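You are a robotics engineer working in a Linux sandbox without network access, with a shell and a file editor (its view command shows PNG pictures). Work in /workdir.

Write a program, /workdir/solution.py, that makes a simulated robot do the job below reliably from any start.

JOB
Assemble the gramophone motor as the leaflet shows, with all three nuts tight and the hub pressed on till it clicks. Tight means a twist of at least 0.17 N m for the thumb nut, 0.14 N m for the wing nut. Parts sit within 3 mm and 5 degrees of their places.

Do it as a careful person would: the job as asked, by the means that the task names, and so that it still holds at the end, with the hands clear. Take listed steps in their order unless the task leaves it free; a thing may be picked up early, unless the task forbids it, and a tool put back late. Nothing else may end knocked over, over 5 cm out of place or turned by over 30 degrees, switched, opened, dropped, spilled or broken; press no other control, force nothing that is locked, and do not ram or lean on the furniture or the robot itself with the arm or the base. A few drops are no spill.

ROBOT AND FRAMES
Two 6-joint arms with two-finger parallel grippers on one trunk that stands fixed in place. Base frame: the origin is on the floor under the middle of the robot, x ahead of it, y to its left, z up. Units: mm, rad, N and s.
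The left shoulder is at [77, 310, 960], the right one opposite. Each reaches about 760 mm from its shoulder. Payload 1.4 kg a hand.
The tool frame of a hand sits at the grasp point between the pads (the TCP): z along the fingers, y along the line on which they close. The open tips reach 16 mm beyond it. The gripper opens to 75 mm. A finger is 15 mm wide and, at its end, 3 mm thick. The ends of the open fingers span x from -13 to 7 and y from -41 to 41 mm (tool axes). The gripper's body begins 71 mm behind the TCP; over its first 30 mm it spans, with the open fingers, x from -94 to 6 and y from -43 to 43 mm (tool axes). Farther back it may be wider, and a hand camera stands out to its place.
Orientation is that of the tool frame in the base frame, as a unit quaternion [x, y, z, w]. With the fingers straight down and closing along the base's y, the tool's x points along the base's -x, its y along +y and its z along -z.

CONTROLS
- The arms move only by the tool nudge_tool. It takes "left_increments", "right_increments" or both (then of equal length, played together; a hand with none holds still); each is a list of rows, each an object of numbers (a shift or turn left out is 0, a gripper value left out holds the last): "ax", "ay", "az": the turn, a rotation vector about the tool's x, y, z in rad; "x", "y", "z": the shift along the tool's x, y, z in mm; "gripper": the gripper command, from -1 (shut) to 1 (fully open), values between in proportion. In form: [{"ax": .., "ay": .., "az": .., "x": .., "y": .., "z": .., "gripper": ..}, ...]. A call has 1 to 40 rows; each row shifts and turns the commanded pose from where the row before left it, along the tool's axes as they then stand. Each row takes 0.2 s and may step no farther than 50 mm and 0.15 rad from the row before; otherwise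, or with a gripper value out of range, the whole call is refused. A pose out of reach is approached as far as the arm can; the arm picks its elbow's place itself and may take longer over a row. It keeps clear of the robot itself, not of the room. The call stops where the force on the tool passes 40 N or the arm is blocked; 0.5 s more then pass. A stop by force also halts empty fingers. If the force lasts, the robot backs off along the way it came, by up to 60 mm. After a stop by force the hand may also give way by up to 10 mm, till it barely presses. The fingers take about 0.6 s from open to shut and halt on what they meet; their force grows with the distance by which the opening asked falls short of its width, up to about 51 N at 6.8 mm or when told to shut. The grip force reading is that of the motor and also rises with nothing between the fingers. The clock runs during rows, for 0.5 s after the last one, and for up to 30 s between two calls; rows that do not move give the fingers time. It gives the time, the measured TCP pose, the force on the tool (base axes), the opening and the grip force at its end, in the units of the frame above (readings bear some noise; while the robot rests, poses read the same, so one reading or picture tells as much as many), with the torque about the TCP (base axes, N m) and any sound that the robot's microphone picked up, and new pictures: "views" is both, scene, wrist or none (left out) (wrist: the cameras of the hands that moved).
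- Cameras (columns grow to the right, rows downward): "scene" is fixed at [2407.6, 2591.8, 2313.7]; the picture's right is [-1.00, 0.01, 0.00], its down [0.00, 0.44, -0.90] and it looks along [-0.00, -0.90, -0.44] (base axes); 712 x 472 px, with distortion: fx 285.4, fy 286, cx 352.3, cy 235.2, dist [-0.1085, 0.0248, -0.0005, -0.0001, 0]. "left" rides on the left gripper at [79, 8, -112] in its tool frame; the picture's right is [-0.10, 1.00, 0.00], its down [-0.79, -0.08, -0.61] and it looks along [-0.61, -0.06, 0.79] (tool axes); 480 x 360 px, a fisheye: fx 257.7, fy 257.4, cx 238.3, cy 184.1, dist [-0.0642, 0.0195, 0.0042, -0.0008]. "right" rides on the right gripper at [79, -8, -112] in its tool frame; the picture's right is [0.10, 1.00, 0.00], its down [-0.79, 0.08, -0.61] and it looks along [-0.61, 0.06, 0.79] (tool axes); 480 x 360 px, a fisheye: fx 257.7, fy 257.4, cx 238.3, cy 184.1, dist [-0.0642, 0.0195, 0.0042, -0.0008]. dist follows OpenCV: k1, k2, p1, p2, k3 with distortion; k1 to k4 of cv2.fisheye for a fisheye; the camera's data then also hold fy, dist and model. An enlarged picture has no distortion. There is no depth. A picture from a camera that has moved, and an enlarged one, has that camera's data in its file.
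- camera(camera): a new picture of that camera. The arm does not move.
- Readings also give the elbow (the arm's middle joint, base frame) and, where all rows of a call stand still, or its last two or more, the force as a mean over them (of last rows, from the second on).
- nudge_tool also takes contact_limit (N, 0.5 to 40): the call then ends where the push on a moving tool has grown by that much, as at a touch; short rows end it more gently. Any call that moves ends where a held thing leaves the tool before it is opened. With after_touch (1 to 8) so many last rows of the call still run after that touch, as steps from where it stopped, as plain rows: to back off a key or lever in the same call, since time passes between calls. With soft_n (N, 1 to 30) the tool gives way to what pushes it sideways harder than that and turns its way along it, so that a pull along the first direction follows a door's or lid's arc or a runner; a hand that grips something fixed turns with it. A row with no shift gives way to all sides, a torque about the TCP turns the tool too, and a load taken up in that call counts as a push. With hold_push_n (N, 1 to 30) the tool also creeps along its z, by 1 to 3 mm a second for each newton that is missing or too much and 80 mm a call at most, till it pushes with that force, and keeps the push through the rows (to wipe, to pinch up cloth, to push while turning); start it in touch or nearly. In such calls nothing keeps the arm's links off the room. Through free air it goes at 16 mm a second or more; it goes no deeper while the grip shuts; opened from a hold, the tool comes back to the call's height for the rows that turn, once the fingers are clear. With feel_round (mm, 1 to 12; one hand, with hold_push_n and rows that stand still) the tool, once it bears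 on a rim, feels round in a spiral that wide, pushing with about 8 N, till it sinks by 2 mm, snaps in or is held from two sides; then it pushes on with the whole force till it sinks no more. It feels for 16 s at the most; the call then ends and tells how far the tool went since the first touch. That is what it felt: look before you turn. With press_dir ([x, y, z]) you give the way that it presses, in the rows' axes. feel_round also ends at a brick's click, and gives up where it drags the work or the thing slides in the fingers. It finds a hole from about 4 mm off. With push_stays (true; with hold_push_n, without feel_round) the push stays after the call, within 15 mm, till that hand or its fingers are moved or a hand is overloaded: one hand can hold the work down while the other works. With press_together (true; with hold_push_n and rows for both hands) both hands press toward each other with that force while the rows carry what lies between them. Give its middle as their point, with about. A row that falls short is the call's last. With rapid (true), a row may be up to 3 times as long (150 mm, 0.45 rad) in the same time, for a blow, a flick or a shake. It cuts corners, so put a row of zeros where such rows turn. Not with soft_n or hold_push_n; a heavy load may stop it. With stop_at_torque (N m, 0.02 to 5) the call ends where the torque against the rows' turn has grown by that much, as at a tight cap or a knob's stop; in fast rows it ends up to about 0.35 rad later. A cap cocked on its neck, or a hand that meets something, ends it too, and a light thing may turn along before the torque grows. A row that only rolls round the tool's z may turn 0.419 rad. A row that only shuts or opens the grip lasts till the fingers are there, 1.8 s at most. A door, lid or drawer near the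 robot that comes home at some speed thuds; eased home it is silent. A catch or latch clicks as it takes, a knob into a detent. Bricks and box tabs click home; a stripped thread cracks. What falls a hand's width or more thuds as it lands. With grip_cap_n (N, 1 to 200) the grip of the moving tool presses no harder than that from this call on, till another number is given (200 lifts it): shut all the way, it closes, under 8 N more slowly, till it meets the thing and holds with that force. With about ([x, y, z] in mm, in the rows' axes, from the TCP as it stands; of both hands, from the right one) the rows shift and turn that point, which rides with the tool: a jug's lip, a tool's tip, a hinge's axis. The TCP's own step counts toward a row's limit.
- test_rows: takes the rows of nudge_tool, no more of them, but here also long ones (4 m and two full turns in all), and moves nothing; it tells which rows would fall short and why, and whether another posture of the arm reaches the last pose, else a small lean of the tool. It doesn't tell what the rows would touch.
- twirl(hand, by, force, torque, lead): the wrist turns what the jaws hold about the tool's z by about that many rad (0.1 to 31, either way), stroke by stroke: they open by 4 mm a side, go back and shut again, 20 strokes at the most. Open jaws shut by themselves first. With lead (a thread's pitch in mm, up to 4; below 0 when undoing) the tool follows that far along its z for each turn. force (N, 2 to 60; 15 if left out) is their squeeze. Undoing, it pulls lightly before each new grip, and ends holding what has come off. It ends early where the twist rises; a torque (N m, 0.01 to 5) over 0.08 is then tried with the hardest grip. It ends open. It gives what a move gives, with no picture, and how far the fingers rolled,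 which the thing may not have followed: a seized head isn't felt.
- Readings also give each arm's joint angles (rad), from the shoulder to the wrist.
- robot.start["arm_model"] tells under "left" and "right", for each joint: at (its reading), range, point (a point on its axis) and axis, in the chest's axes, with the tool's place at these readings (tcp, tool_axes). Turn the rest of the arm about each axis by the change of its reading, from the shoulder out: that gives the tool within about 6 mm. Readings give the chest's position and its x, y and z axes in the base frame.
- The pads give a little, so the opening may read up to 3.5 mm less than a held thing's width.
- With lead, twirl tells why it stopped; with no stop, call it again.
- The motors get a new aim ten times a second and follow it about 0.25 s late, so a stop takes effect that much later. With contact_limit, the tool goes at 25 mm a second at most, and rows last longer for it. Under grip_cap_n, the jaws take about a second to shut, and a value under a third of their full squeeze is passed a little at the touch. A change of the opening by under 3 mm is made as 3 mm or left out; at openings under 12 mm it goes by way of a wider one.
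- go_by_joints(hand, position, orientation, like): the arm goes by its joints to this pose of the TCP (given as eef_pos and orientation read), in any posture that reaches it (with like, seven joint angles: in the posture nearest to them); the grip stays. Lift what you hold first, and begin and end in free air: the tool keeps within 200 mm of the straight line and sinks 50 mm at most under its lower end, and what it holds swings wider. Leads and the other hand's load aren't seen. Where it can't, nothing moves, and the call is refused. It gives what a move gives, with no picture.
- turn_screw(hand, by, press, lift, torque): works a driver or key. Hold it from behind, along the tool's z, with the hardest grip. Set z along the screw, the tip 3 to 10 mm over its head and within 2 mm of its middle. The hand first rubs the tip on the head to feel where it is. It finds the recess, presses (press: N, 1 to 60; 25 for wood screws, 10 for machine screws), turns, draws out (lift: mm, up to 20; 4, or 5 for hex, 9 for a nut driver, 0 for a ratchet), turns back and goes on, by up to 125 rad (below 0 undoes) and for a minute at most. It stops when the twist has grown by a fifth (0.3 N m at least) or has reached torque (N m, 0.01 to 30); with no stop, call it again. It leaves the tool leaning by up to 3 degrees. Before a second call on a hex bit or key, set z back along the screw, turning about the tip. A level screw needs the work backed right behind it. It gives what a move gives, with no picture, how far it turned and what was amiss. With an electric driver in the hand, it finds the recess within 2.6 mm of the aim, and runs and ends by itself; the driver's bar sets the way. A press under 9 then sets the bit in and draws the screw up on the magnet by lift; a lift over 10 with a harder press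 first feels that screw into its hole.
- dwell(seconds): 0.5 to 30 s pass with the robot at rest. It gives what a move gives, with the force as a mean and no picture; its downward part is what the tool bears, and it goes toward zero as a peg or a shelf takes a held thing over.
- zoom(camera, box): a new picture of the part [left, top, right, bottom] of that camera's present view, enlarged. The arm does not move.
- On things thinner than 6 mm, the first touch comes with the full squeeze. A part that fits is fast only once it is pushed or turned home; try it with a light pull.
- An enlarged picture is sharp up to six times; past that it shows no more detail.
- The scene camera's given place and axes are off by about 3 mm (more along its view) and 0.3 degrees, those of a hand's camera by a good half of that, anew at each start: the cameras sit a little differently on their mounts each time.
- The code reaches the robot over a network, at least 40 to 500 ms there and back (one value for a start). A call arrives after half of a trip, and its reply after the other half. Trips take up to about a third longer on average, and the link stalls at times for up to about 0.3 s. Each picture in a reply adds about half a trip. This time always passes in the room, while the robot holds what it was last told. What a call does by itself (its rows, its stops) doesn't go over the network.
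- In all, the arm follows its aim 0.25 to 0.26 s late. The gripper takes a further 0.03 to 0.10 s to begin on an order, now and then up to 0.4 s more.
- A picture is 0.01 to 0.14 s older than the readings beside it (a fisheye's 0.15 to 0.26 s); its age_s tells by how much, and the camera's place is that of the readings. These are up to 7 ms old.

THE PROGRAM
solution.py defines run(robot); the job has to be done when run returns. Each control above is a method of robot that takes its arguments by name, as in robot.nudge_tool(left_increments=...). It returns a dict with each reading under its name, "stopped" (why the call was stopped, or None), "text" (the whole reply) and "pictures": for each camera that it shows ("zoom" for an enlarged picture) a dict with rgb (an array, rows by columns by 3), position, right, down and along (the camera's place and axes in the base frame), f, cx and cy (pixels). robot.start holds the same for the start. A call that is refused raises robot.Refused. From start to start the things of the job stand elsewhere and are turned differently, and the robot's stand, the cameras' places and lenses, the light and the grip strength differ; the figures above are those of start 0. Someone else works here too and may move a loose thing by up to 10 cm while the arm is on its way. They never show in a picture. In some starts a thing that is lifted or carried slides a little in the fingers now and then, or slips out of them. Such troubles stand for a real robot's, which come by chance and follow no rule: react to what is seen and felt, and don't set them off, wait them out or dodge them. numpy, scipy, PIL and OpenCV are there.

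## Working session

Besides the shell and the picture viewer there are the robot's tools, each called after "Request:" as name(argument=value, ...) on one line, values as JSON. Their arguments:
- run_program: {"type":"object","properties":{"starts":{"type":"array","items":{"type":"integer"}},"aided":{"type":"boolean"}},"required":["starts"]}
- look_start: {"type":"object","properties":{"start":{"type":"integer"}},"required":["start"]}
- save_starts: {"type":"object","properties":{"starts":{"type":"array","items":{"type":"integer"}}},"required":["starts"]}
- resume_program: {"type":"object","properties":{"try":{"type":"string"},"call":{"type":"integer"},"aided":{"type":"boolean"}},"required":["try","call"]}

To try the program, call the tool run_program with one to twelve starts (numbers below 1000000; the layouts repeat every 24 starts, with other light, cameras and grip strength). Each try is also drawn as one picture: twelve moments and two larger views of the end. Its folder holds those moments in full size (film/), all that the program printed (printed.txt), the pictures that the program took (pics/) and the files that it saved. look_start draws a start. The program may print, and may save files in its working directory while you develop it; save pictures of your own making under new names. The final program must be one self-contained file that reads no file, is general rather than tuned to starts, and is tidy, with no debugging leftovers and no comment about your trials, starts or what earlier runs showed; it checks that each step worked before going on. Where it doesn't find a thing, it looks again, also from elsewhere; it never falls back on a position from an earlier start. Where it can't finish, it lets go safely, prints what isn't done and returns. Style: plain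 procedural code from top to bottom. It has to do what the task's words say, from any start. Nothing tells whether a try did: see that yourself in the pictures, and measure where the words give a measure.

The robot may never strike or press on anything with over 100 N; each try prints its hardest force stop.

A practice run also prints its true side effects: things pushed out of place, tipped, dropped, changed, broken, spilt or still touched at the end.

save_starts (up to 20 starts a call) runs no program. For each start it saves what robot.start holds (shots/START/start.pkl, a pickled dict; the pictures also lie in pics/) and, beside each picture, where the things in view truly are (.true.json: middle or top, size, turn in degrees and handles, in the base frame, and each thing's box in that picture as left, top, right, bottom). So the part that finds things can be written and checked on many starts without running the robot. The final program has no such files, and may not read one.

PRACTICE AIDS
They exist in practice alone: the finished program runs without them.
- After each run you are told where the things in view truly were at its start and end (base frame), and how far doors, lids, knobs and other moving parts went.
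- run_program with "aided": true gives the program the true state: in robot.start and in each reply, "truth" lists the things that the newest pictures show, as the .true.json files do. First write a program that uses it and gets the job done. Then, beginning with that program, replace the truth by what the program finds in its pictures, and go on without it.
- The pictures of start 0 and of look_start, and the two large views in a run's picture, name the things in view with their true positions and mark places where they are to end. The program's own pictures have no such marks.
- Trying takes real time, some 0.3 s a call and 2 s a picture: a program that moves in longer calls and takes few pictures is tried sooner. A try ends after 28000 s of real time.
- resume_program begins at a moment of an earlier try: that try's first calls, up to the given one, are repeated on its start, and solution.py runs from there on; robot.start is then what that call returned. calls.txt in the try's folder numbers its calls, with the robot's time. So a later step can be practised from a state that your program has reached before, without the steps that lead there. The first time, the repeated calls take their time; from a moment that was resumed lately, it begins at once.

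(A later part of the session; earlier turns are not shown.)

Request:
run_program(starts=[173,176,177,179,180,181,182,183,184,186,187,188])

```text
start 173: the program ran to its end; ended at 1013 s after 662 calls; force stops 0; side effects: none; picture: runs/051_start173/film.png
truly, at the start (base frame, mm): spring barrel middle [570.0, 115.0, 768.0], turned -90.0 degrees; second wheel middle [570.0, -270.0, 788.0], turned -90.0 degrees; turntable spindle middle [570.0, -420.0, 805.0], turned -90.0 degrees; governor middle [570.0, -350.0, 789.0], turned -90.0 degrees; speed brake middle [497.0, -410.0, 790.0], turned -90.0 degrees; pillar middle [490.0, -285.0, 791.0], turned -90.0 degrees; pillar middle [490.0, -345.0, 791.0], turned -90.0 degrees; motor bridge middle [475.0, 183.0, 771.0], turned -90.0 degrees; pawl middle [311.0, -9.0, 745.0], turned 88.0 degrees; ratchet wheel middle [537.0, 218.0, 756.0], turned 5.0 degrees; thumb nut middle [372.0, 134.0, 759.0], turned 75.0 degrees; thumb nut middle [328.0, -47.0, 759.0], turned 124.0 degrees; wing nut middle [352.0, -225.0, 760.0], turned -26.0 degrees; turntable hub middle [594.0, -11.0, 768.0], turned 95.0 degrees; bridge rest middle [475.0, 183.0, 757.0], turned -90.0 degrees; peg board middle [530.0, -345.0, 767.0], turned -90.0 degrees
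truly, at the end (base frame, mm): spring barrel middle [465.0, -35.0, 786.0], turned -129.0 degrees; second wheel middle [465.0, -80.0, 798.0], turned -14.0 degrees; turntable spindle middle [465.0, -116.0, 813.0], turned -44.0 degrees; governor middle [465.0, -144.0, 799.0], turned -15.0 degrees; speed brake middle [436.0, -144.0, 798.0], turned -90.0 degrees; pillar middle [465.0, 15.0, 799.0], turned -15.0 degrees; pillar middle [465.0, -185.0, 799.0], turned -174.0 degrees; motor bridge middle [465.0, -85.0, 839.0], turned -90.0 degrees; pawl middle [469.0, -61.0, 843.0], turned -90.0 degrees; ratchet wheel middle [465.0, -35.0, 842.0], turned -67.0 degrees; thumb nut middle [465.0, 15.0, 845.0], turned 68.0 degrees; thumb nut middle [465.0, -185.0, 845.0], turned 86.0 degrees; wing nut middle [465.0, -35.0, 857.0], turned 130.0 degrees; turntable hub middle [465.0, -116.0, 861.0], turned 95.0 degrees; peg board middle [529.0, -345.0, 767.0], turned -90.0 degrees; bridge rest middle [475.0, 183.0, 757.0], turned -90.0 degrees
Done: barrel
Done: spindle
Done: second wheel
Done: governor
Done: brake
Done: left pillar
Done: right pillar
Done: bridge
Done: left thumb nut
Done: right thumb nut
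Done: pawl
Done: ratchet
Done: wing nut
Done: hub
The motor is assembled.

start 176: the program ran to its end; ended at 1022 s after 670 calls; force stops 0; side effects: none; picture: runs/051_start176/film.png
truly, at the start (base frame, mm): spring barrel middle [570.0, 165.0, 768.0], turned -90.0 degrees; second wheel middle [570.0, -220.0, 788.0], turned -90.0 degrees; turntable spindle middle [570.0, -370.0, 805.0], turned -90.0 degrees; governor middle [570.0, -300.0, 789.0], turned -90.0 degrees; speed brake middle [497.0, -360.0, 790.0], turned -90.0 degrees; pillar middle [490.0, -235.0, 791.0], turned -90.0 degrees; pillar middle [490.0, -295.0, 791.0], turned -90.0 degrees; motor bridge middle [475.0, 233.0, 771.0], turned -90.0 degrees; pawl middle [404.0, 189.0, 757.0], turned -29.0 degrees; ratchet wheel middle [555.0, 300.0, 756.0], turned -121.0 degrees; thumb nut middle [430.0, -353.0, 759.0], turned -115.0 degrees; thumb nut middle [296.0, -253.0, 747.0], turned 25.0 degrees; wing nut middle [339.0, 1.0, 760.0], turned -144.0 degrees; turntable hub middle [620.0, 66.0, 768.0], turned -178.0 degrees; motor bed middle [465.0, -35.0, 804.0], turned -90.0 degrees; bridge rest middle [475.0, 233.0, 757.0], turned -90.0 degrees
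truly, at the end (base frame, mm): spring barrel middle [465.0, 15.0, 786.0], turned -135.0 degrees; second wheel middle [464.0, -30.0, 798.0], turned -36.0 degrees; turntable spindle middle [465.0, -66.0, 813.0], turned -61.0 degrees; governor middle [465.0, -94.0, 799.0], turned -15.0 degrees; speed brake middle [436.0, -94.0, 798.0], turned -91.0 degrees; pillar middle [465.0, 65.0, 799.0], turned -39.0 degrees; pillar middle [465.0, -135.0, 799.0], turned -170.0 degrees; motor bridge middle [465.0, -34.0, 839.0], turned -90.0 degrees; pawl middle [468.0, -11.0, 843.0], turned -90.0 degrees; ratchet wheel middle [464.0, 15.0, 842.0], turned 152.0 degrees; thumb nut middle [465.0, -135.0, 845.0], turned -99.0 degrees; thumb nut middle [465.0, 65.0, 845.0], turned -155.0 degrees; wing nut middle [465.0, 15.0, 857.0], turned 135.0 degrees; turntable hub middle [465.0, -66.0, 861.0], turned 164.0 degrees; bridge rest middle [475.0, 233.0, 757.0], turned -90.0 degrees; peg board middle [529.0, -295.0, 767.0], turned -90.0 degrees
Done: barrel
Done: spindle
Done: second wheel
Done: governor
Done: brake
Done: left pillar
Done: right pillar
Done: bridge
Done: left thumb nut
Done: right thumb nut
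Done: pawl
Mishap: the ratchet slipped out
Looking for the ratchet
Done: ratchet
Done: wing nut
Looking for the hub
Done: hub
The motor is assembled.

start 177: the program ran to its end; ended at 1406 s after 668 calls; force stops 0; side effects: none; picture: runs/051_start177/film.png
truly, at the start (base frame, mm): spring barrel middle [570.0, 165.0, 768.0], turned -90.0 degrees; second wheel middle [570.0, -220.0, 788.0], turned -90.0 degrees; turntable spindle middle [570.0, -370.0, 805.0], turned -90.0 degrees; governor middle [570.0, -300.0, 789.0], turned -90.0 degrees; speed brake middle [497.0, -360.0, 790.0], turned -90.0 degrees; pillar middle [490.0, -235.0, 791.0], turned -90.0 degrees; pillar middle [490.0, -295.0, 791.0], turned -90.0 degrees; motor bridge middle [475.0, 233.0, 771.0], turned -90.0 degrees; pawl middle [370.0, 135.0, 757.0], turned 3.0 degrees; ratchet wheel middle [745.0, 270.0, 744.0], turned 108.0 degrees; thumb nut middle [395.0, -352.0, 759.0], turned 158.0 degrees; thumb nut middle [314.0, 136.0, 750.0], turned 12.0 degrees; wing nut middle [354.0, -177.0, 760.0], turned -125.0 degrees; turntable hub middle [613.0, 49.0, 768.0], turned -24.0 degrees; motor bed middle [465.0, -35.0, 804.0], turned -90.0 degrees; bridge rest middle [475.0, 233.0, 757.0], turned -90.0 degrees
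truly, at the end (base frame, mm): spring barrel middle [465.0, 15.0, 786.0], turned -130.0 degrees; second wheel middle [465.0, -30.0, 798.0], turned -11.0 degrees; turntable spindle middle [465.0, -66.0, 813.0], turned -45.0 degrees; governor middle [465.0, -94.0, 799.0], turned -15.0 degrees; speed brake middle [436.0, -95.0, 798.0], turned -90.0 degrees; pillar middle [465.0, 65.0, 799.0], turned -16.0 degrees; pillar middle [465.0, -136.0, 799.0], turned -128.0 degrees; motor bridge middle [465.0, -35.0, 839.0], turned -90.0 degrees; pawl middle [469.0, -11.0, 843.0], turned -90.0 degrees; ratchet wheel middle [465.0, 14.0, 842.0], turned 56.0 degrees; thumb nut middle [465.0, -135.0, 845.0], turned 173.0 degrees; thumb nut middle [465.0, 65.0, 845.0], turned 131.0 degrees; wing nut middle [465.0, 15.0, 857.0], turned 128.0 degrees; turntable hub middle [465.0, -66.0, 861.0], turned -41.0 degrees; peg board middle [528.0, -295.0, 767.0], turned -90.0 degrees; bridge rest middle [475.0, 233.0, 757.0], turned -90.0 degrees
Done: barrel
Done: spindle
Mishap: the second wheel slipped out
Looking for the second wheel
Done: second wheel
Done: governor
Done: brake
Done: left pillar
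Done: right pillar
Done: bridge
Done: left thumb nut
Done: right thumb nut
Done: pawl
Done: ratchet
Done: wing nut
Done: hub
The motor is assembled.

start 179: the program ran to its end; ended at 1323 s after 804 calls; force stops 0; side effects: none; picture: runs/051_start179/film.png
truly, at the start (base frame, mm): spring barrel middle [668.0, 274.0, 756.0], turned 92.0 degrees; second wheel middle [570.0, -170.0, 788.0], turned -90.0 degrees; turntable spindle middle [570.0, -320.0, 805.0], turned -90.0 degrees; governor middle [570.0, -250.0, 789.0], turned -90.0 degrees; speed brake middle [497.0, -310.0, 790.0], turned -90.0 degrees; pillar middle [490.0, -185.0, 791.0], turned -90.0 degrees; pillar middle [490.0, -245.0, 791.0], turned -90.0 degrees; motor bridge middle [475.0, 283.0, 771.0], turned -90.0 degrees; pawl middle [368.0, 199.0, 757.0], turned 100.0 degrees; ratchet wheel middle [549.0, 207.0, 756.0], turned 25.0 degrees; thumb nut middle [375.0, 57.0, 759.0], turned -71.0 degrees; thumb nut middle [326.0, 10.0, 759.0], turned -167.0 degrees; wing nut middle [361.0, 279.0, 760.0], turned 102.0 degrees; turntable hub middle [640.0, 350.0, 756.0], turned -4.0 degrees; bridge rest middle [475.0, 283.0, 757.0], turned -90.0 degrees; peg board middle [530.0, -245.0, 767.0], turned -90.0 degrees
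truly, at the end (base frame, mm): spring barrel middle [465.0, 65.0, 786.0], turned 166.0 degrees; second wheel middle [465.0, 20.0, 798.0], turned -34.0 degrees; turntable spindle middle [465.0, -16.0, 813.0], turned -60.0 degrees; governor middle [465.0, -44.0, 799.0], turned -15.0 degrees; speed brake middle [436.0, -45.0, 798.0], turned -90.0 degrees; pillar middle [465.0, 115.0, 799.0], turned -83.0 degrees; pillar middle [465.0, -85.0, 799.0], turned -178.0 degrees; motor bridge middle [465.0, 15.0, 839.0], turned -90.0 degrees; pawl middle [469.0, 39.0, 843.0], turned -90.0 degrees; ratchet wheel middle [465.0, 65.0, 842.0], turned -103.0 degrees; thumb nut middle [465.0, 115.0, 845.0], turned 102.0 degrees; thumb nut middle [465.0, -85.0, 845.0], turned 129.0 degrees; wing nut middle [465.0, 65.0, 857.0], turned 53.0 degrees; turntable hub middle [464.0, -15.0, 861.0], turned -48.0 degrees; bridge rest middle [475.0, 283.0, 757.0], turned -90.0 degrees; peg board middle [529.0, -245.0, 767.0], turned -90.0 degrees
Done: barrel
Done: spindle
Done: second wheel
Done: governor
Done: brake
Done: left pillar
Done: right pillar
Done: bridge
Mishap: the left thumb nut slipped out
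Looking for the left thumb nut
Done: left thumb nut
Mishap: the right thumb nut slipped out
Looking for the right thumb nut
Done: right thumb nut
Done: pawl
Mishap: the ratchet slipped out
Looking for the ratchet
Done: ratchet
Done: wing nut
Done: hub
The motor is assembled.

start 180: the program ran to its end; ended at 1137 s after 683 calls; force stops 0; side effects: none; picture: runs/051_start180/film.png
truly, at the start (base frame, mm): spring barrel middle [651.0, 207.0, 763.0], turned 138.0 degrees; second wheel middle [570.0, -270.0, 788.0], turned -90.0 degrees; turntable spindle middle [570.0, -420.0, 805.0], turned -90.0 degrees; governor middle [570.0, -350.0, 789.0], turned -90.0 degrees; speed brake middle [497.0, -410.0, 790.0], turned -90.0 degrees; pillar middle [490.0, -285.0, 791.0], turned -90.0 degrees; pillar middle [490.0, -345.0, 791.0], turned -90.0 degrees; motor bridge middle [475.0, 183.0, 771.0], turned -90.0 degrees; pawl middle [333.0, -203.0, 757.0], turned 134.0 degrees; ratchet wheel middle [548.0, 140.0, 756.0], turned -134.0 degrees; thumb nut middle [399.0, -323.0, 759.0], turned -12.0 degrees; thumb nut middle [388.0, -277.0, 759.0], turned -153.0 degrees; wing nut middle [315.0, 105.0, 750.0], turned 3.0 degrees; turntable hub middle [621.0, 5.0, 768.0], turned -75.0 degrees; bridge rest middle [475.0, 183.0, 757.0], turned -90.0 degrees; motor bed middle [465.0, -85.0, 804.0], turned -90.0 degrees
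truly, at the end (base frame, mm): spring barrel middle [465.0, -35.0, 786.0], turned 122.0 degrees; second wheel middle [465.0, -80.0, 798.0], turned -15.0 degrees; turntable spindle middle [465.0, -116.0, 813.0], turned -45.0 degrees; governor middle [464.0, -144.0, 799.0], turned -15.0 degrees; speed brake middle [436.0, -144.0, 798.0], turned -90.0 degrees; pillar middle [465.0, 15.0, 799.0], turned -9.0 degrees; pillar middle [465.0, -186.0, 799.0], turned -150.0 degrees; motor bridge middle [465.0, -85.0, 839.0], turned -90.0 degrees; pawl middle [469.0, -61.0, 843.0], turned -91.0 degrees; ratchet wheel middle [465.0, -35.0, 842.0], turned 163.0 degrees; thumb nut middle [465.0, -185.0, 845.0], turned -1.0 degrees; thumb nut middle [465.0, 15.0, 845.0], turned -128.0 degrees; wing nut middle [465.0, -35.0, 857.0], turned 120.0 degrees; turntable hub middle [464.0, -117.0, 861.0], turned -96.0 degrees; peg board middle [529.0, -345.0, 767.0], turned -90.0 degrees; bridge rest middle [475.0, 183.0, 757.0], turned -90.0 degrees
Done: barrel
Done: spindle
Done: second wheel
Done: governor
Done: brake
Done: left pillar
Done: right pillar
Done: bridge
Done: left thumb nut
Done: right thumb nut
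Done: pawl
Done: ratchet
Done: wing nut
Done: hub
The motor is assembled.

start 181: the program ran to its end; ended at 3755 s after 1813 calls; force stops 0; side effects: none; picture: runs/051_start181/film.png
truly, at the start (base frame, mm): spring barrel middle [572.0, 185.0, 768.0], turned 44.0 degrees; second wheel middle [570.0, -220.0, 788.0], turned -90.0 degrees; turntable spindle middle [570.0, -370.0, 805.0], turned -90.0 degrees; governor middle [570.0, -300.0, 789.0], turned -90.0 degrees; speed brake middle [497.0, -360.0, 790.0], turned -90.0 degrees; pillar middle [490.0, -235.0, 791.0], turned -90.0 degrees; pillar middle [490.0, -295.0, 791.0], turned -90.0 degrees; motor bridge middle [475.0, 233.0, 771.0], turned -90.0 degrees; pawl middle [378.0, -245.0, 757.0], turned -55.0 degrees; ratchet wheel middle [601.0, 26.0, 756.0], turned 115.0 degrees; thumb nut middle [412.0, 253.0, 759.0], turned -28.0 degrees; thumb nut middle [431.0, -284.0, 759.0], turned -73.0 degrees; wing nut middle [353.0, 182.0, 760.0], turned 145.0 degrees; turntable hub middle [645.0, 306.0, 756.0], turned -58.0 degrees; bridge rest middle [475.0, 233.0, 757.0], turned -90.0 degrees; peg board middle [530.0, -295.0, 767.0], turned -90.0 degrees
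truly, at the end (base frame, mm): spring barrel middle [465.0, 15.0, 786.0], turned -11.0 degrees; second wheel middle [465.0, -30.0, 798.0], turned -35.0 degrees; turntable spindle middle [465.0, -66.0, 813.0], turned -46.0 degrees; governor middle [465.0, -94.0, 799.0], turned -15.0 degrees; speed brake middle [437.0, -94.0, 798.0], turned -90.0 degrees; pillar middle [465.0, 65.0, 799.0], turned -36.0 degrees; pillar middle [465.0, -135.0, 799.0], turned 178.0 degrees; motor bridge middle [465.0, -35.0, 839.0], turned -90.0 degrees; pawl middle [469.0, -10.0, 843.0], turned -90.0 degrees; ratchet wheel middle [532.0, 13.0, 765.0], turned 104.0 degrees; thumb nut middle [465.0, 65.0, 845.0], turned -67.0 degrees; thumb nut middle [465.0, -135.0, 845.0], turned -68.0 degrees; wing nut middle [355.0, 181.0, 760.0], turned 145.0 degrees; turntable hub middle [645.0, 306.0, 756.0], turned -58.0 degrees; bridge rest middle [475.0, 233.0, 757.0], turned -90.0 degrees; peg board middle [530.0, -296.0, 767.0], turned -90.0 degrees
Done: barrel
Done: spindle
Done: second wheel
Done: governor
Done: brake
Done: left pillar
Done: right pillar
Done: bridge
Done: left thumb nut
Done: right thumb nut
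Done: pawl
Mishap: the ratchet slipped out
Looking for the ratchet
Looking for the ratchet
Looking for the ratchet
Looking for the ratchet
Looking for the ratchet
Looking for the ratchet
Looking for the ratchet
Looking for the ratchet
Looking for the ratchet
Looking for the ratchet
Looking for the ratchet
Looking for the ratchet
Looking for the ratchet
Looking for the ratchet
Looking for the ratchet
Stopped: Stuck('the ratchet lies where no grip reaches it')
Not done: ratchet, wing nut, hub

start 182: the program ran to its end; ended at 941 s after 629 calls; force stops 0; side effects: none; picture: runs/051_start182/film.png
truly, at the start (base frame, mm): spring barrel middle [570.0, 215.0, 768.0], turned -90.0 degrees; second wheel middle [570.0, -170.0, 788.0], turned -90.0 degrees; turntable spindle middle [570.0, -320.0, 805.0], turned -90.0 degrees; governor middle [570.0, -250.0, 789.0], turned -90.0 degrees; speed brake middle [497.0, -310.0, 790.0], turned -90.0 degrees; pillar middle [490.0, -185.0, 791.0], turned -90.0 degrees; pillar middle [490.0, -245.0, 791.0], turned -90.0 degrees; motor bridge middle [475.0, 283.0, 771.0], turned -90.0 degrees; pawl middle [407.0, 170.0, 757.0], turned 56.0 degrees; ratchet wheel middle [682.0, 262.0, 744.0], turned 86.0 degrees; thumb nut middle [350.0, -122.0, 759.0], turned -19.0 degrees; thumb nut middle [414.0, 220.0, 759.0], turned 35.0 degrees; wing nut middle [345.0, 18.0, 760.0], turned -109.0 degrees; turntable hub middle [588.0, 30.0, 768.0], turned -84.0 degrees; bridge rest middle [475.0, 283.0, 757.0], turned -90.0 degrees; peg board middle [530.0, -245.0, 767.0], turned -90.0 degrees
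truly, at the end (base frame, mm): spring barrel middle [465.0, 65.0, 786.0], turned -143.0 degrees; second wheel middle [465.0, 20.0, 798.0], turned -20.0 degrees; turntable spindle middle [465.0, -16.0, 813.0], turned -63.0 degrees; governor middle [465.0, -44.0, 799.0], turned -15.0 degrees; speed brake middle [436.0, -45.0, 798.0], turned -90.0 degrees; pillar middle [465.0, 115.0, 799.0], turned -83.0 degrees; pillar middle [464.0, -85.0, 799.0], turned -113.0 degrees; motor bridge middle [465.0, 14.0, 839.0], turned -90.0 degrees; pawl middle [469.0, 38.0, 843.0], turned -90.0 degrees; ratchet wheel middle [465.0, 65.0, 842.0], turned 36.0 degrees; thumb nut middle [465.0, -85.0, 845.0], turned -33.0 degrees; thumb nut middle [465.0, 115.0, 845.0], turned 31.0 degrees; wing nut middle [465.0, 65.0, 857.0], turned 134.0 degrees; turntable hub middle [465.0, -16.0, 861.0], turned -52.0 degrees; bridge rest middle [475.0, 283.0, 757.0], turned -90.0 degrees; peg board middle [529.0, -245.0, 767.0], turned -90.0 degrees
Done: barrel
Done: spindle
Done: second wheel
Done: governor
Done: brake
Done: left pillar
Done: right pillar
Done: bridge
Done: left thumb nut
Done: right thumb nut
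Done: pawl
Done: ratchet
Done: wing nut
Done: hub
The motor is assembled.

start 183: the program ran to its end; ended at 1055 s after 611 calls; force stops 0; side effects: none; picture: runs/051_start183/film.png
truly, at the start (base frame, mm): spring barrel middle [668.0, 251.0, 756.0], turned -97.0 degrees; second wheel middle [570.0, -220.0, 788.0], turned -90.0 degrees; turntable spindle middle [570.0, -370.0, 805.0], turned -90.0 degrees; governor middle [570.0, -300.0, 789.0], turned -90.0 degrees; speed brake middle [497.0, -360.0, 790.0], turned -90.0 degrees; pillar middle [490.0, -235.0, 791.0], turned -90.0 degrees; pillar middle [490.0, -295.0, 791.0], turned -90.0 degrees; motor bridge middle [475.0, 233.0, 771.0], turned -90.0 degrees; pawl middle [375.0, -289.0, 757.0], turned 180.0 degrees; ratchet wheel middle [552.0, 182.0, 756.0], turned 90.0 degrees; thumb nut middle [336.0, -157.0, 759.0], turned 122.0 degrees; thumb nut middle [427.0, -237.0, 759.0], turned 9.0 degrees; wing nut middle [331.0, -85.0, 760.0], turned 65.0 degrees; turntable hub middle [604.0, -1.0, 768.0], turned -159.0 degrees; bridge rest middle [475.0, 233.0, 757.0], turned -90.0 degrees; motor bed middle [465.0, -35.0, 804.0], turned -90.0 degrees
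truly, at the end (base frame, mm): spring barrel middle [465.0, 15.0, 786.0], turned -159.0 degrees; second wheel middle [465.0, -30.0, 798.0], turned -36.0 degrees; turntable spindle middle [465.0, -66.0, 813.0], turned -45.0 degrees; governor middle [465.0, -94.0, 799.0], turned -15.0 degrees; speed brake middle [437.0, -94.0, 798.0], turned -89.0 degrees; pillar middle [465.0, 65.0, 799.0], turned -40.0 degrees; pillar middle [465.0, -135.0, 799.0], turned -150.0 degrees; motor bridge middle [465.0, -35.0, 839.0], turned -90.0 degrees; pawl middle [468.0, -11.0, 843.0], turned -89.0 degrees; ratchet wheel middle [465.0, 15.0, 842.0], turned 28.0 degrees; thumb nut middle [465.0, 65.0, 845.0], turned 135.0 degrees; thumb nut middle [465.0, -135.0, 845.0], turned -22.0 degrees; wing nut middle [465.0, 15.0, 857.0], turned 121.0 degrees; turntable hub middle [465.0, -66.0, 861.0], turned -154.0 degrees; peg board middle [529.0, -295.0, 767.0], turned -90.0 degrees; bridge rest middle [475.0, 233.0, 757.0], turned -90.0 degrees
Done: barrel
Done: spindle
Done: second wheel
Done: governor
Done: brake
Done: left pillar
Done: right pillar
Done: bridge
Done: left thumb nut
Looking for the right thumb nut
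Done: right thumb nut
Done: pawl
Done: ratchet
Done: wing nut
Done: hub
The motor is assembled.

start 184: the program ran to its end; ended at 973 s after 582 calls; force stops 0; side effects: none; picture: runs/051_start184/film.png
truly, at the start (base frame, mm): spring barrel middle [596.0, 240.0, 768.0], turned -122.0 degrees; second wheel middle [570.0, -120.0, 788.0], turned -90.0 degrees; turntable spindle middle [570.0, -270.0, 805.0], turned -90.0 degrees; governor middle [570.0, -200.0, 789.0], turned -90.0 degrees; speed brake middle [498.0, -260.0, 790.0], turned -90.0 degrees; pillar middle [490.0, -135.0, 791.0], turned -90.0 degrees; pillar middle [490.0, -195.0, 791.0], turned -90.0 degrees; motor bridge middle [475.0, 333.0, 771.0], turned -90.0 degrees; pawl middle [397.0, 393.0, 757.0], turned 65.0 degrees; ratchet wheel middle [619.0, 396.0, 756.0], turned 178.0 degrees; thumb nut middle [334.0, -94.0, 759.0], turned 97.0 degrees; thumb nut middle [339.0, -198.0, 759.0], turned 9.0 degrees; wing nut middle [532.0, 445.0, 760.0], turned -100.0 degrees; turntable hub middle [589.0, 134.0, 768.0], turned -173.0 degrees; bridge rest middle [475.0, 333.0, 757.0], turned -90.0 degrees; motor bed middle [465.0, 65.0, 804.0], turned -90.0 degrees
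truly, at the end (base frame, mm): spring barrel middle [465.0, 115.0, 786.0], turned 178.0 degrees; second wheel middle [465.0, 70.0, 798.0], turned -19.0 degrees; turntable spindle middle [465.0, 34.0, 813.0], turned -43.0 degrees; governor middle [465.0, 6.0, 799.0], turned -30.0 degrees; speed brake middle [436.0, 6.0, 798.0], turned -90.0 degrees; pillar middle [465.0, 165.0, 799.0], turned -96.0 degrees; pillar middle [465.0, -35.0, 799.0], turned -146.0 degrees; motor bridge middle [465.0, 65.0, 839.0], turned -90.0 degrees; pawl middle [469.0, 88.0, 843.0], turned -90.0 degrees; ratchet wheel middle [465.0, 115.0, 842.0], turned 88.0 degrees; thumb nut middle [465.0, 165.0, 845.0], turned 128.0 degrees; thumb nut middle [465.0, -35.0, 845.0], turned -2.0 degrees; wing nut middle [465.0, 115.0, 857.0], turned 0.0 degrees; turntable hub middle [465.0, 34.0, 861.0], turned -153.0 degrees; bridge rest middle [475.0, 333.0, 757.0], turned -90.0 degrees; peg board middle [530.0, -195.0, 767.0], turned -90.0 degrees
Done: barrel
Done: spindle
Done: second wheel
Done: governor
Done: brake
Done: left pillar
Done: right pillar
Done: bridge
Done: left thumb nut
Done: right thumb nut
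Done: pawl
Done: ratchet
Done: wing nut
Done: hub
The motor is assembled.

start 186: the program ran to its end; ended at 1144 s after 602 calls; force stops 0; side effects: none; picture: runs/051_start186/film.png
truly, at the start (base frame, mm): spring barrel middle [570.0, 251.0, 768.0], turned 134.0 degrees; second wheel middle [570.0, -120.0, 788.0], turned -90.0 degrees; turntable spindle middle [570.0, -270.0, 805.0], turned -90.0 degrees; governor middle [570.0, -200.0, 789.0], turned -90.0 degrees; speed brake middle [497.0, -260.0, 790.0], turned -90.0 degrees; pillar middle [490.0, -135.0, 791.0], turned -90.0 degrees; pillar middle [490.0, -195.0, 791.0], turned -90.0 degrees; motor bridge middle [475.0, 333.0, 771.0], turned -90.0 degrees; pawl middle [341.0, -26.0, 757.0], turned 169.0 degrees; ratchet wheel middle [623.0, 359.0, 756.0], turned -59.0 degrees; thumb nut middle [384.0, 243.0, 759.0], turned 156.0 degrees; thumb nut middle [364.0, -216.0, 759.0], turned 149.0 degrees; wing nut middle [352.0, 143.0, 760.0], turned -11.0 degrees; turntable hub middle [616.0, 149.0, 768.0], turned 69.0 degrees; motor bed middle [465.0, 65.0, 804.0], turned -90.0 degrees; repair board middle [475.0, 65.0, 746.0], turned -90.0 degrees
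truly, at the end (base frame, mm): spring barrel middle [465.0, 115.0, 786.0], turned 85.0 degrees; second wheel middle [465.0, 70.0, 798.0], turned -19.0 degrees; turntable spindle middle [464.0, 33.0, 813.0], turned -45.0 degrees; governor middle [465.0, 6.0, 799.0], turned -36.0 degrees; speed brake middle [436.0, 5.0, 798.0], turned -90.0 degrees; pillar middle [465.0, 165.0, 799.0], turned -105.0 degrees; pillar middle [465.0, -36.0, 799.0], turned -94.0 degrees; motor bridge middle [465.0, 65.0, 839.0], turned -90.0 degrees; pawl middle [468.0, 90.0, 843.0], turned -90.0 degrees; ratchet wheel middle [465.0, 115.0, 842.0], turned -147.0 degrees; thumb nut middle [465.0, 165.0, 845.0], turned 113.0 degrees; thumb nut middle [465.0, -35.0, 845.0], turned 147.0 degrees; wing nut middle [465.0, 115.0, 857.0], turned 66.0 degrees; turntable hub middle [463.0, 33.0, 861.0], turned 76.0 degrees; bridge rest middle [475.0, 333.0, 757.0], turned -90.0 degrees; peg board middle [529.0, -195.0, 767.0], turned -90.0 degrees
Done: barrel
Done: spindle
Done: second wheel
Done: governor
Done: brake
Done: left pillar
Done: right pillar
Done: bridge
Done: left thumb nut
Done: right thumb nut
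Done: pawl
Done: ratchet
Done: wing nut
Done: hub
The motor is assembled.

start 187: the program ran to its end; ended at 1234 s after 594 calls; force stops 0; side effects: none; picture: runs/051_start187/film.png
truly, at the start (base frame, mm): spring barrel middle [586.0, 156.0, 768.0], turned -80.0 degrees; second wheel middle [570.0, -220.0, 788.0], turned -90.0 degrees; turntable spindle middle [570.0, -370.0, 805.0], turned -90.0 degrees; governor middle [570.0, -300.0, 789.0], turned -90.0 degrees; speed brake middle [497.0, -360.0, 790.0], turned -90.0 degrees; pillar middle [490.0, -235.0, 791.0], turned -90.0 degrees; pillar middle [490.0, -295.0, 791.0], turned -90.0 degrees; motor bridge middle [475.0, 233.0, 771.0], turned -90.0 degrees; pawl middle [413.0, 137.0, 757.0], turned -8.0 degrees; ratchet wheel middle [598.0, 298.0, 756.0], turned -13.0 degrees; thumb nut middle [314.0, -82.0, 750.0], turned 16.0 degrees; thumb nut middle [334.0, -274.0, 759.0], turned 6.0 degrees; wing nut middle [403.0, 188.0, 760.0], turned 157.0 degrees; turntable hub middle [583.0, 7.0, 768.0], turned 178.0 degrees; peg board middle [530.0, -295.0, 767.0], turned -90.0 degrees; bridge rest middle [475.0, 233.0, 757.0], turned -90.0 degrees
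truly, at the end (base frame, mm): spring barrel middle [465.0, 15.0, 786.0], turned -121.0 degrees; second wheel middle [465.0, -30.0, 798.0], turned -35.0 degrees; turntable spindle middle [465.0, -66.0, 813.0], turned -46.0 degrees; governor middle [465.0, -94.0, 799.0], turned -15.0 degrees; speed brake middle [436.0, -94.0, 798.0], turned -90.0 degrees; pillar middle [465.0, 65.0, 799.0], turned -35.0 degrees; pillar middle [465.0, -136.0, 799.0], turned -164.0 degrees; motor bridge middle [465.0, -36.0, 839.0], turned -90.0 degrees; pawl middle [469.0, -11.0, 843.0], turned -90.0 degrees; ratchet wheel middle [465.0, 15.0, 842.0], turned -84.0 degrees; thumb nut middle [465.0, 65.0, 845.0], turned 132.0 degrees; thumb nut middle [465.0, -135.0, 845.0], turned 40.0 degrees; wing nut middle [465.0, 15.0, 857.0], turned 136.0 degrees; turntable hub middle [465.0, -66.0, 861.0], turned -175.0 degrees; peg board middle [528.0, -295.0, 767.0], turned -90.0 degrees; bridge rest middle [475.0, 233.0, 757.0], turned -90.0 degrees
Done: barrel
Done: spindle
Done: second wheel
Done: governor
Done: brake
Done: left pillar
Done: right pillar
Done: bridge
Done: left thumb nut
Done: right thumb nut
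Done: pawl
Done: ratchet
Done: wing nut
Done: hub
The motor is assembled.

start 188: the program ran to its end; ended at 894 s after 606 calls; force stops 0; side effects: none; picture: runs/051_start188/film.png
truly, at the start (base frame, mm): spring barrel middle [570.0, 115.0, 768.0], turned -90.0 degrees; second wheel middle [570.0, -270.0, 788.0], turned -90.0 degrees; turntable spindle middle [570.0, -420.0, 805.0], turned -90.0 degrees; governor middle [570.0, -350.0, 789.0], turned -90.0 degrees; speed brake middle [497.0, -410.0, 790.0], turned -90.0 degrees; pillar middle [490.0, -285.0, 791.0], turned -90.0 degrees; pillar middle [490.0, -345.0, 791.0], turned -90.0 degrees; motor bridge middle [475.0, 183.0, 771.0], turned -90.0 degrees; pawl middle [416.0, -367.0, 757.0], turned -180.0 degrees; ratchet wheel middle [717.0, 190.0, 744.0], turned -26.0 degrees; thumb nut middle [326.0, -57.0, 759.0], turned -62.0 degrees; thumb nut middle [390.0, 87.0, 759.0], turned -85.0 degrees; wing nut middle [318.0, -295.0, 750.0], turned 136.0 degrees; turntable hub middle [572.0, -25.0, 768.0], turned -169.0 degrees; bridge rest middle [475.0, 183.0, 757.0], turned -90.0 degrees; peg board middle [530.0, -345.0, 767.0], turned -90.0 degrees
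truly, at the end (base frame, mm): spring barrel middle [464.0, -35.0, 786.0], turned -150.0 degrees; second wheel middle [465.0, -80.0, 798.0], turned -15.0 degrees; turntable spindle middle [465.0, -116.0, 813.0], turned -61.0 degrees; governor middle [465.0, -144.0, 799.0], turned -15.0 degrees; speed brake middle [436.0, -144.0, 798.0], turned -90.0 degrees; pillar middle [465.0, 15.0, 799.0], turned -15.0 degrees; pillar middle [464.0, -185.0, 799.0], turned -144.0 degrees; motor bridge middle [465.0, -85.0, 839.0], turned -90.0 degrees; pawl middle [469.0, -61.0, 843.0], turned -90.0 degrees; ratchet wheel middle [465.0, -35.0, 842.0], turned -82.0 degrees; thumb nut middle [465.0, -185.0, 845.0], turned -63.0 degrees; thumb nut middle [465.0, 15.0, 845.0], turned -94.0 degrees; wing nut middle [465.0, -35.0, 857.0], turned 127.0 degrees; turntable hub middle [464.0, -116.0, 861.0], turned 133.0 degrees; peg board middle [529.0, -345.0, 767.0], turned -90.0 degrees; bridge rest middle [475.0, 183.0, 757.0], turned -90.0 degrees
Done: barrel
Done: spindle
Done: second wheel
Done: governor
Done: brake
Done: left pillar
Done: right pillar
Done: bridge
Done: left thumb nut
Done: right thumb nut
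Done: pawl
Done: ratchet
Done: wing nut
Done: hub
The motor is assembled.
```

```bash
cd /workdir; cp -r src old/src_051; cp solution.py old/solution_051.py; wc -l solution.py src/*.py; ls runs/051_start181 | head; ls runs/051_start181/pics | wc -l; cat runs/051_start181/printed.txt | tail -40
```

```text
  2540 solution.py
   137 src/10_math.py
   197 src/20_solids.py
   194 src/25_things.py
   213 src/30_vision.py
   409 src/40_arm.py
    99 src/50_survey.py
   352 src/55_finding.py
   352 src/60_grips.py
   375 src/70_handling.py
    96 src/75_fastening.py
   116 src/80_job.py
    95 src/base0.py
   203 src/devhook.py
   149 src/eng0.py
    21 src/exp1.py
    31 src/exp10.py
    13 src/exp11.py
    18 src/exp12.py
    21 src/exp13.py
    36 src/exp14.py
    32 src/exp15.py
    41 src/exp16.py
    32 src/exp17.py
    52 src/exp18.py
    26 src/exp19.py
    28 src/exp2.py
    15 src/exp20.py
    22 src/exp21.py
    18 src/exp22.py
     1 src/exp23.py
    44 src/exp24.py
     9 src/exp25.py
    29 src/exp26.py
    28 src/exp3.py
    32 src/exp4.py
    21 src/exp5.py
    58 src/exp6.py
    28 src/exp7.py
    17 src/exp8.py
    20 src/exp9.py
     1 src/first.py
     1 src/full.py
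  6222 total
calls.txt
film
film.png
pics
printed.txt
solution.py
2118
Done: barrel
Done: spindle
Done: second wheel
Done: governor
Done: brake
Done: left pillar
Done: right pillar
Done: bridge
Done: left thumb nut
Done: right thumb nut
Done: pawl
Mishap: the ratchet slipped out
Looking for the ratchet
Looking for the ratchet
Looking for the ratchet
Looking for the ratchet
Looking for the ratchet
Looking for the ratchet
Looking for the ratchet
Looking for the ratchet
Looking for the ratchet
Looking for the ratchet
Looking for the ratchet
Looking for the ratchet
Looking for the ratchet
Looking for the ratchet
Looking for the ratchet
Stopped: Stuck('the ratchet lies where no grip reaches it')
Not done: ratchet, wing nut, hub
```

View /workdir/runs/051_start181/film.png

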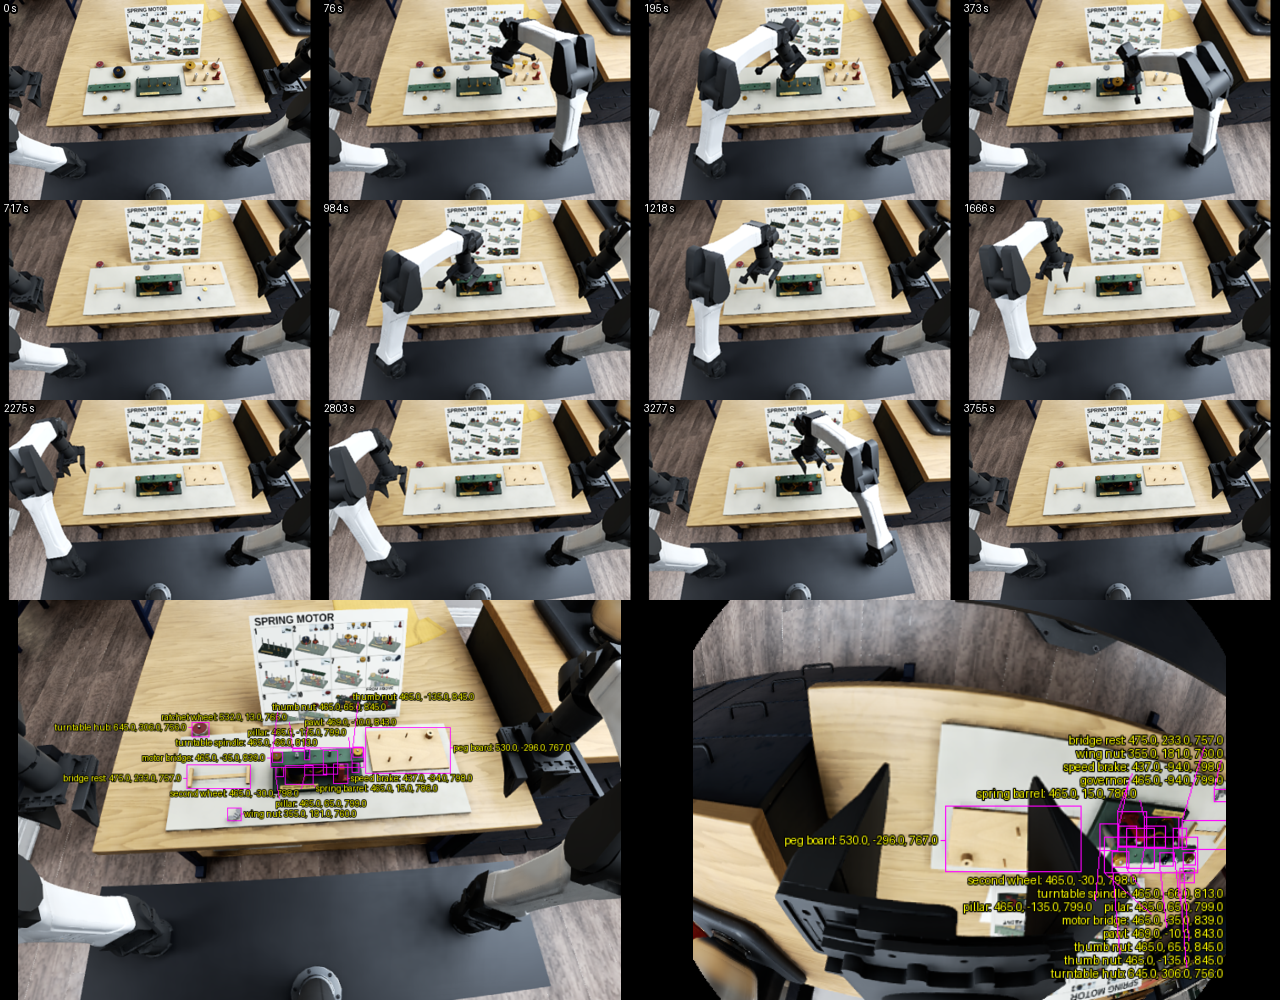

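```bash
cd /workdir; wc -l runs/051_start181/calls.txt; sed -n '1,3p' runs/051_start181/calls.txt | cut -c1-200; grep -n -i "left the\|thud\|slip" runs/051_start181/calls.txt | head; ls runs/051_start181/pics | sed -n '600,606p'; cat tmp/mont.py
```

```text
1813 runs/051_start181/calls.txt
1 1.5 s nudge_tool
2 4.6 s nudge_tool
3 5.1 s camera
1363_zoom.png
1364_zoom.json
1364_zoom.png
1365_zoom.json
1365_zoom.png
1368_zoom.json
1368_zoom.png
import sys,cv2,numpy as np
# mont.py run cols n1 n2 ...   (overlay numbers)  -> tmp/m.jpg
run,cols=sys.argv[1],int(sys.argv[2]); w=1600//cols; ims=[]
for a in sys.argv[3:]:
    r=run
    if ':' in a: r,a=a.split(':')
    ns=range(int(a.split('-')[0]),int(a.split('-')[1])+1) if '-' in a and a[0].isdigit() and '.' not in a else [a]
    for n in ns:
        im=cv2.imread(f'/workdir/runs/{r}/ov_{int(n):03d}.jpg' if str(n).isdigit() else f'/workdir/runs/{r}/{n}')
        ims.append(cv2.resize(im,(w,w*im.shape[0]//im.shape[1]),interpolation=cv2.INTER_AREA))
while len(ims)%cols: ims.append(np.zeros_like(ims[0]))
rows=[]
for i in range(0,len(ims),cols):
    H=max(x.shape[0] for x in ims[i:i+cols]); rows.append(np.hstack([np.vstack([x,np.zeros((H-x.shape[0],w,3),np.uint8)]) for x in ims[i:i+cols]]))
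cv2.imwrite('/workdir/tmp/m.jpg',np.vstack(rows),[cv2.IMWRITE_JPEG_QUALITY,88])
```

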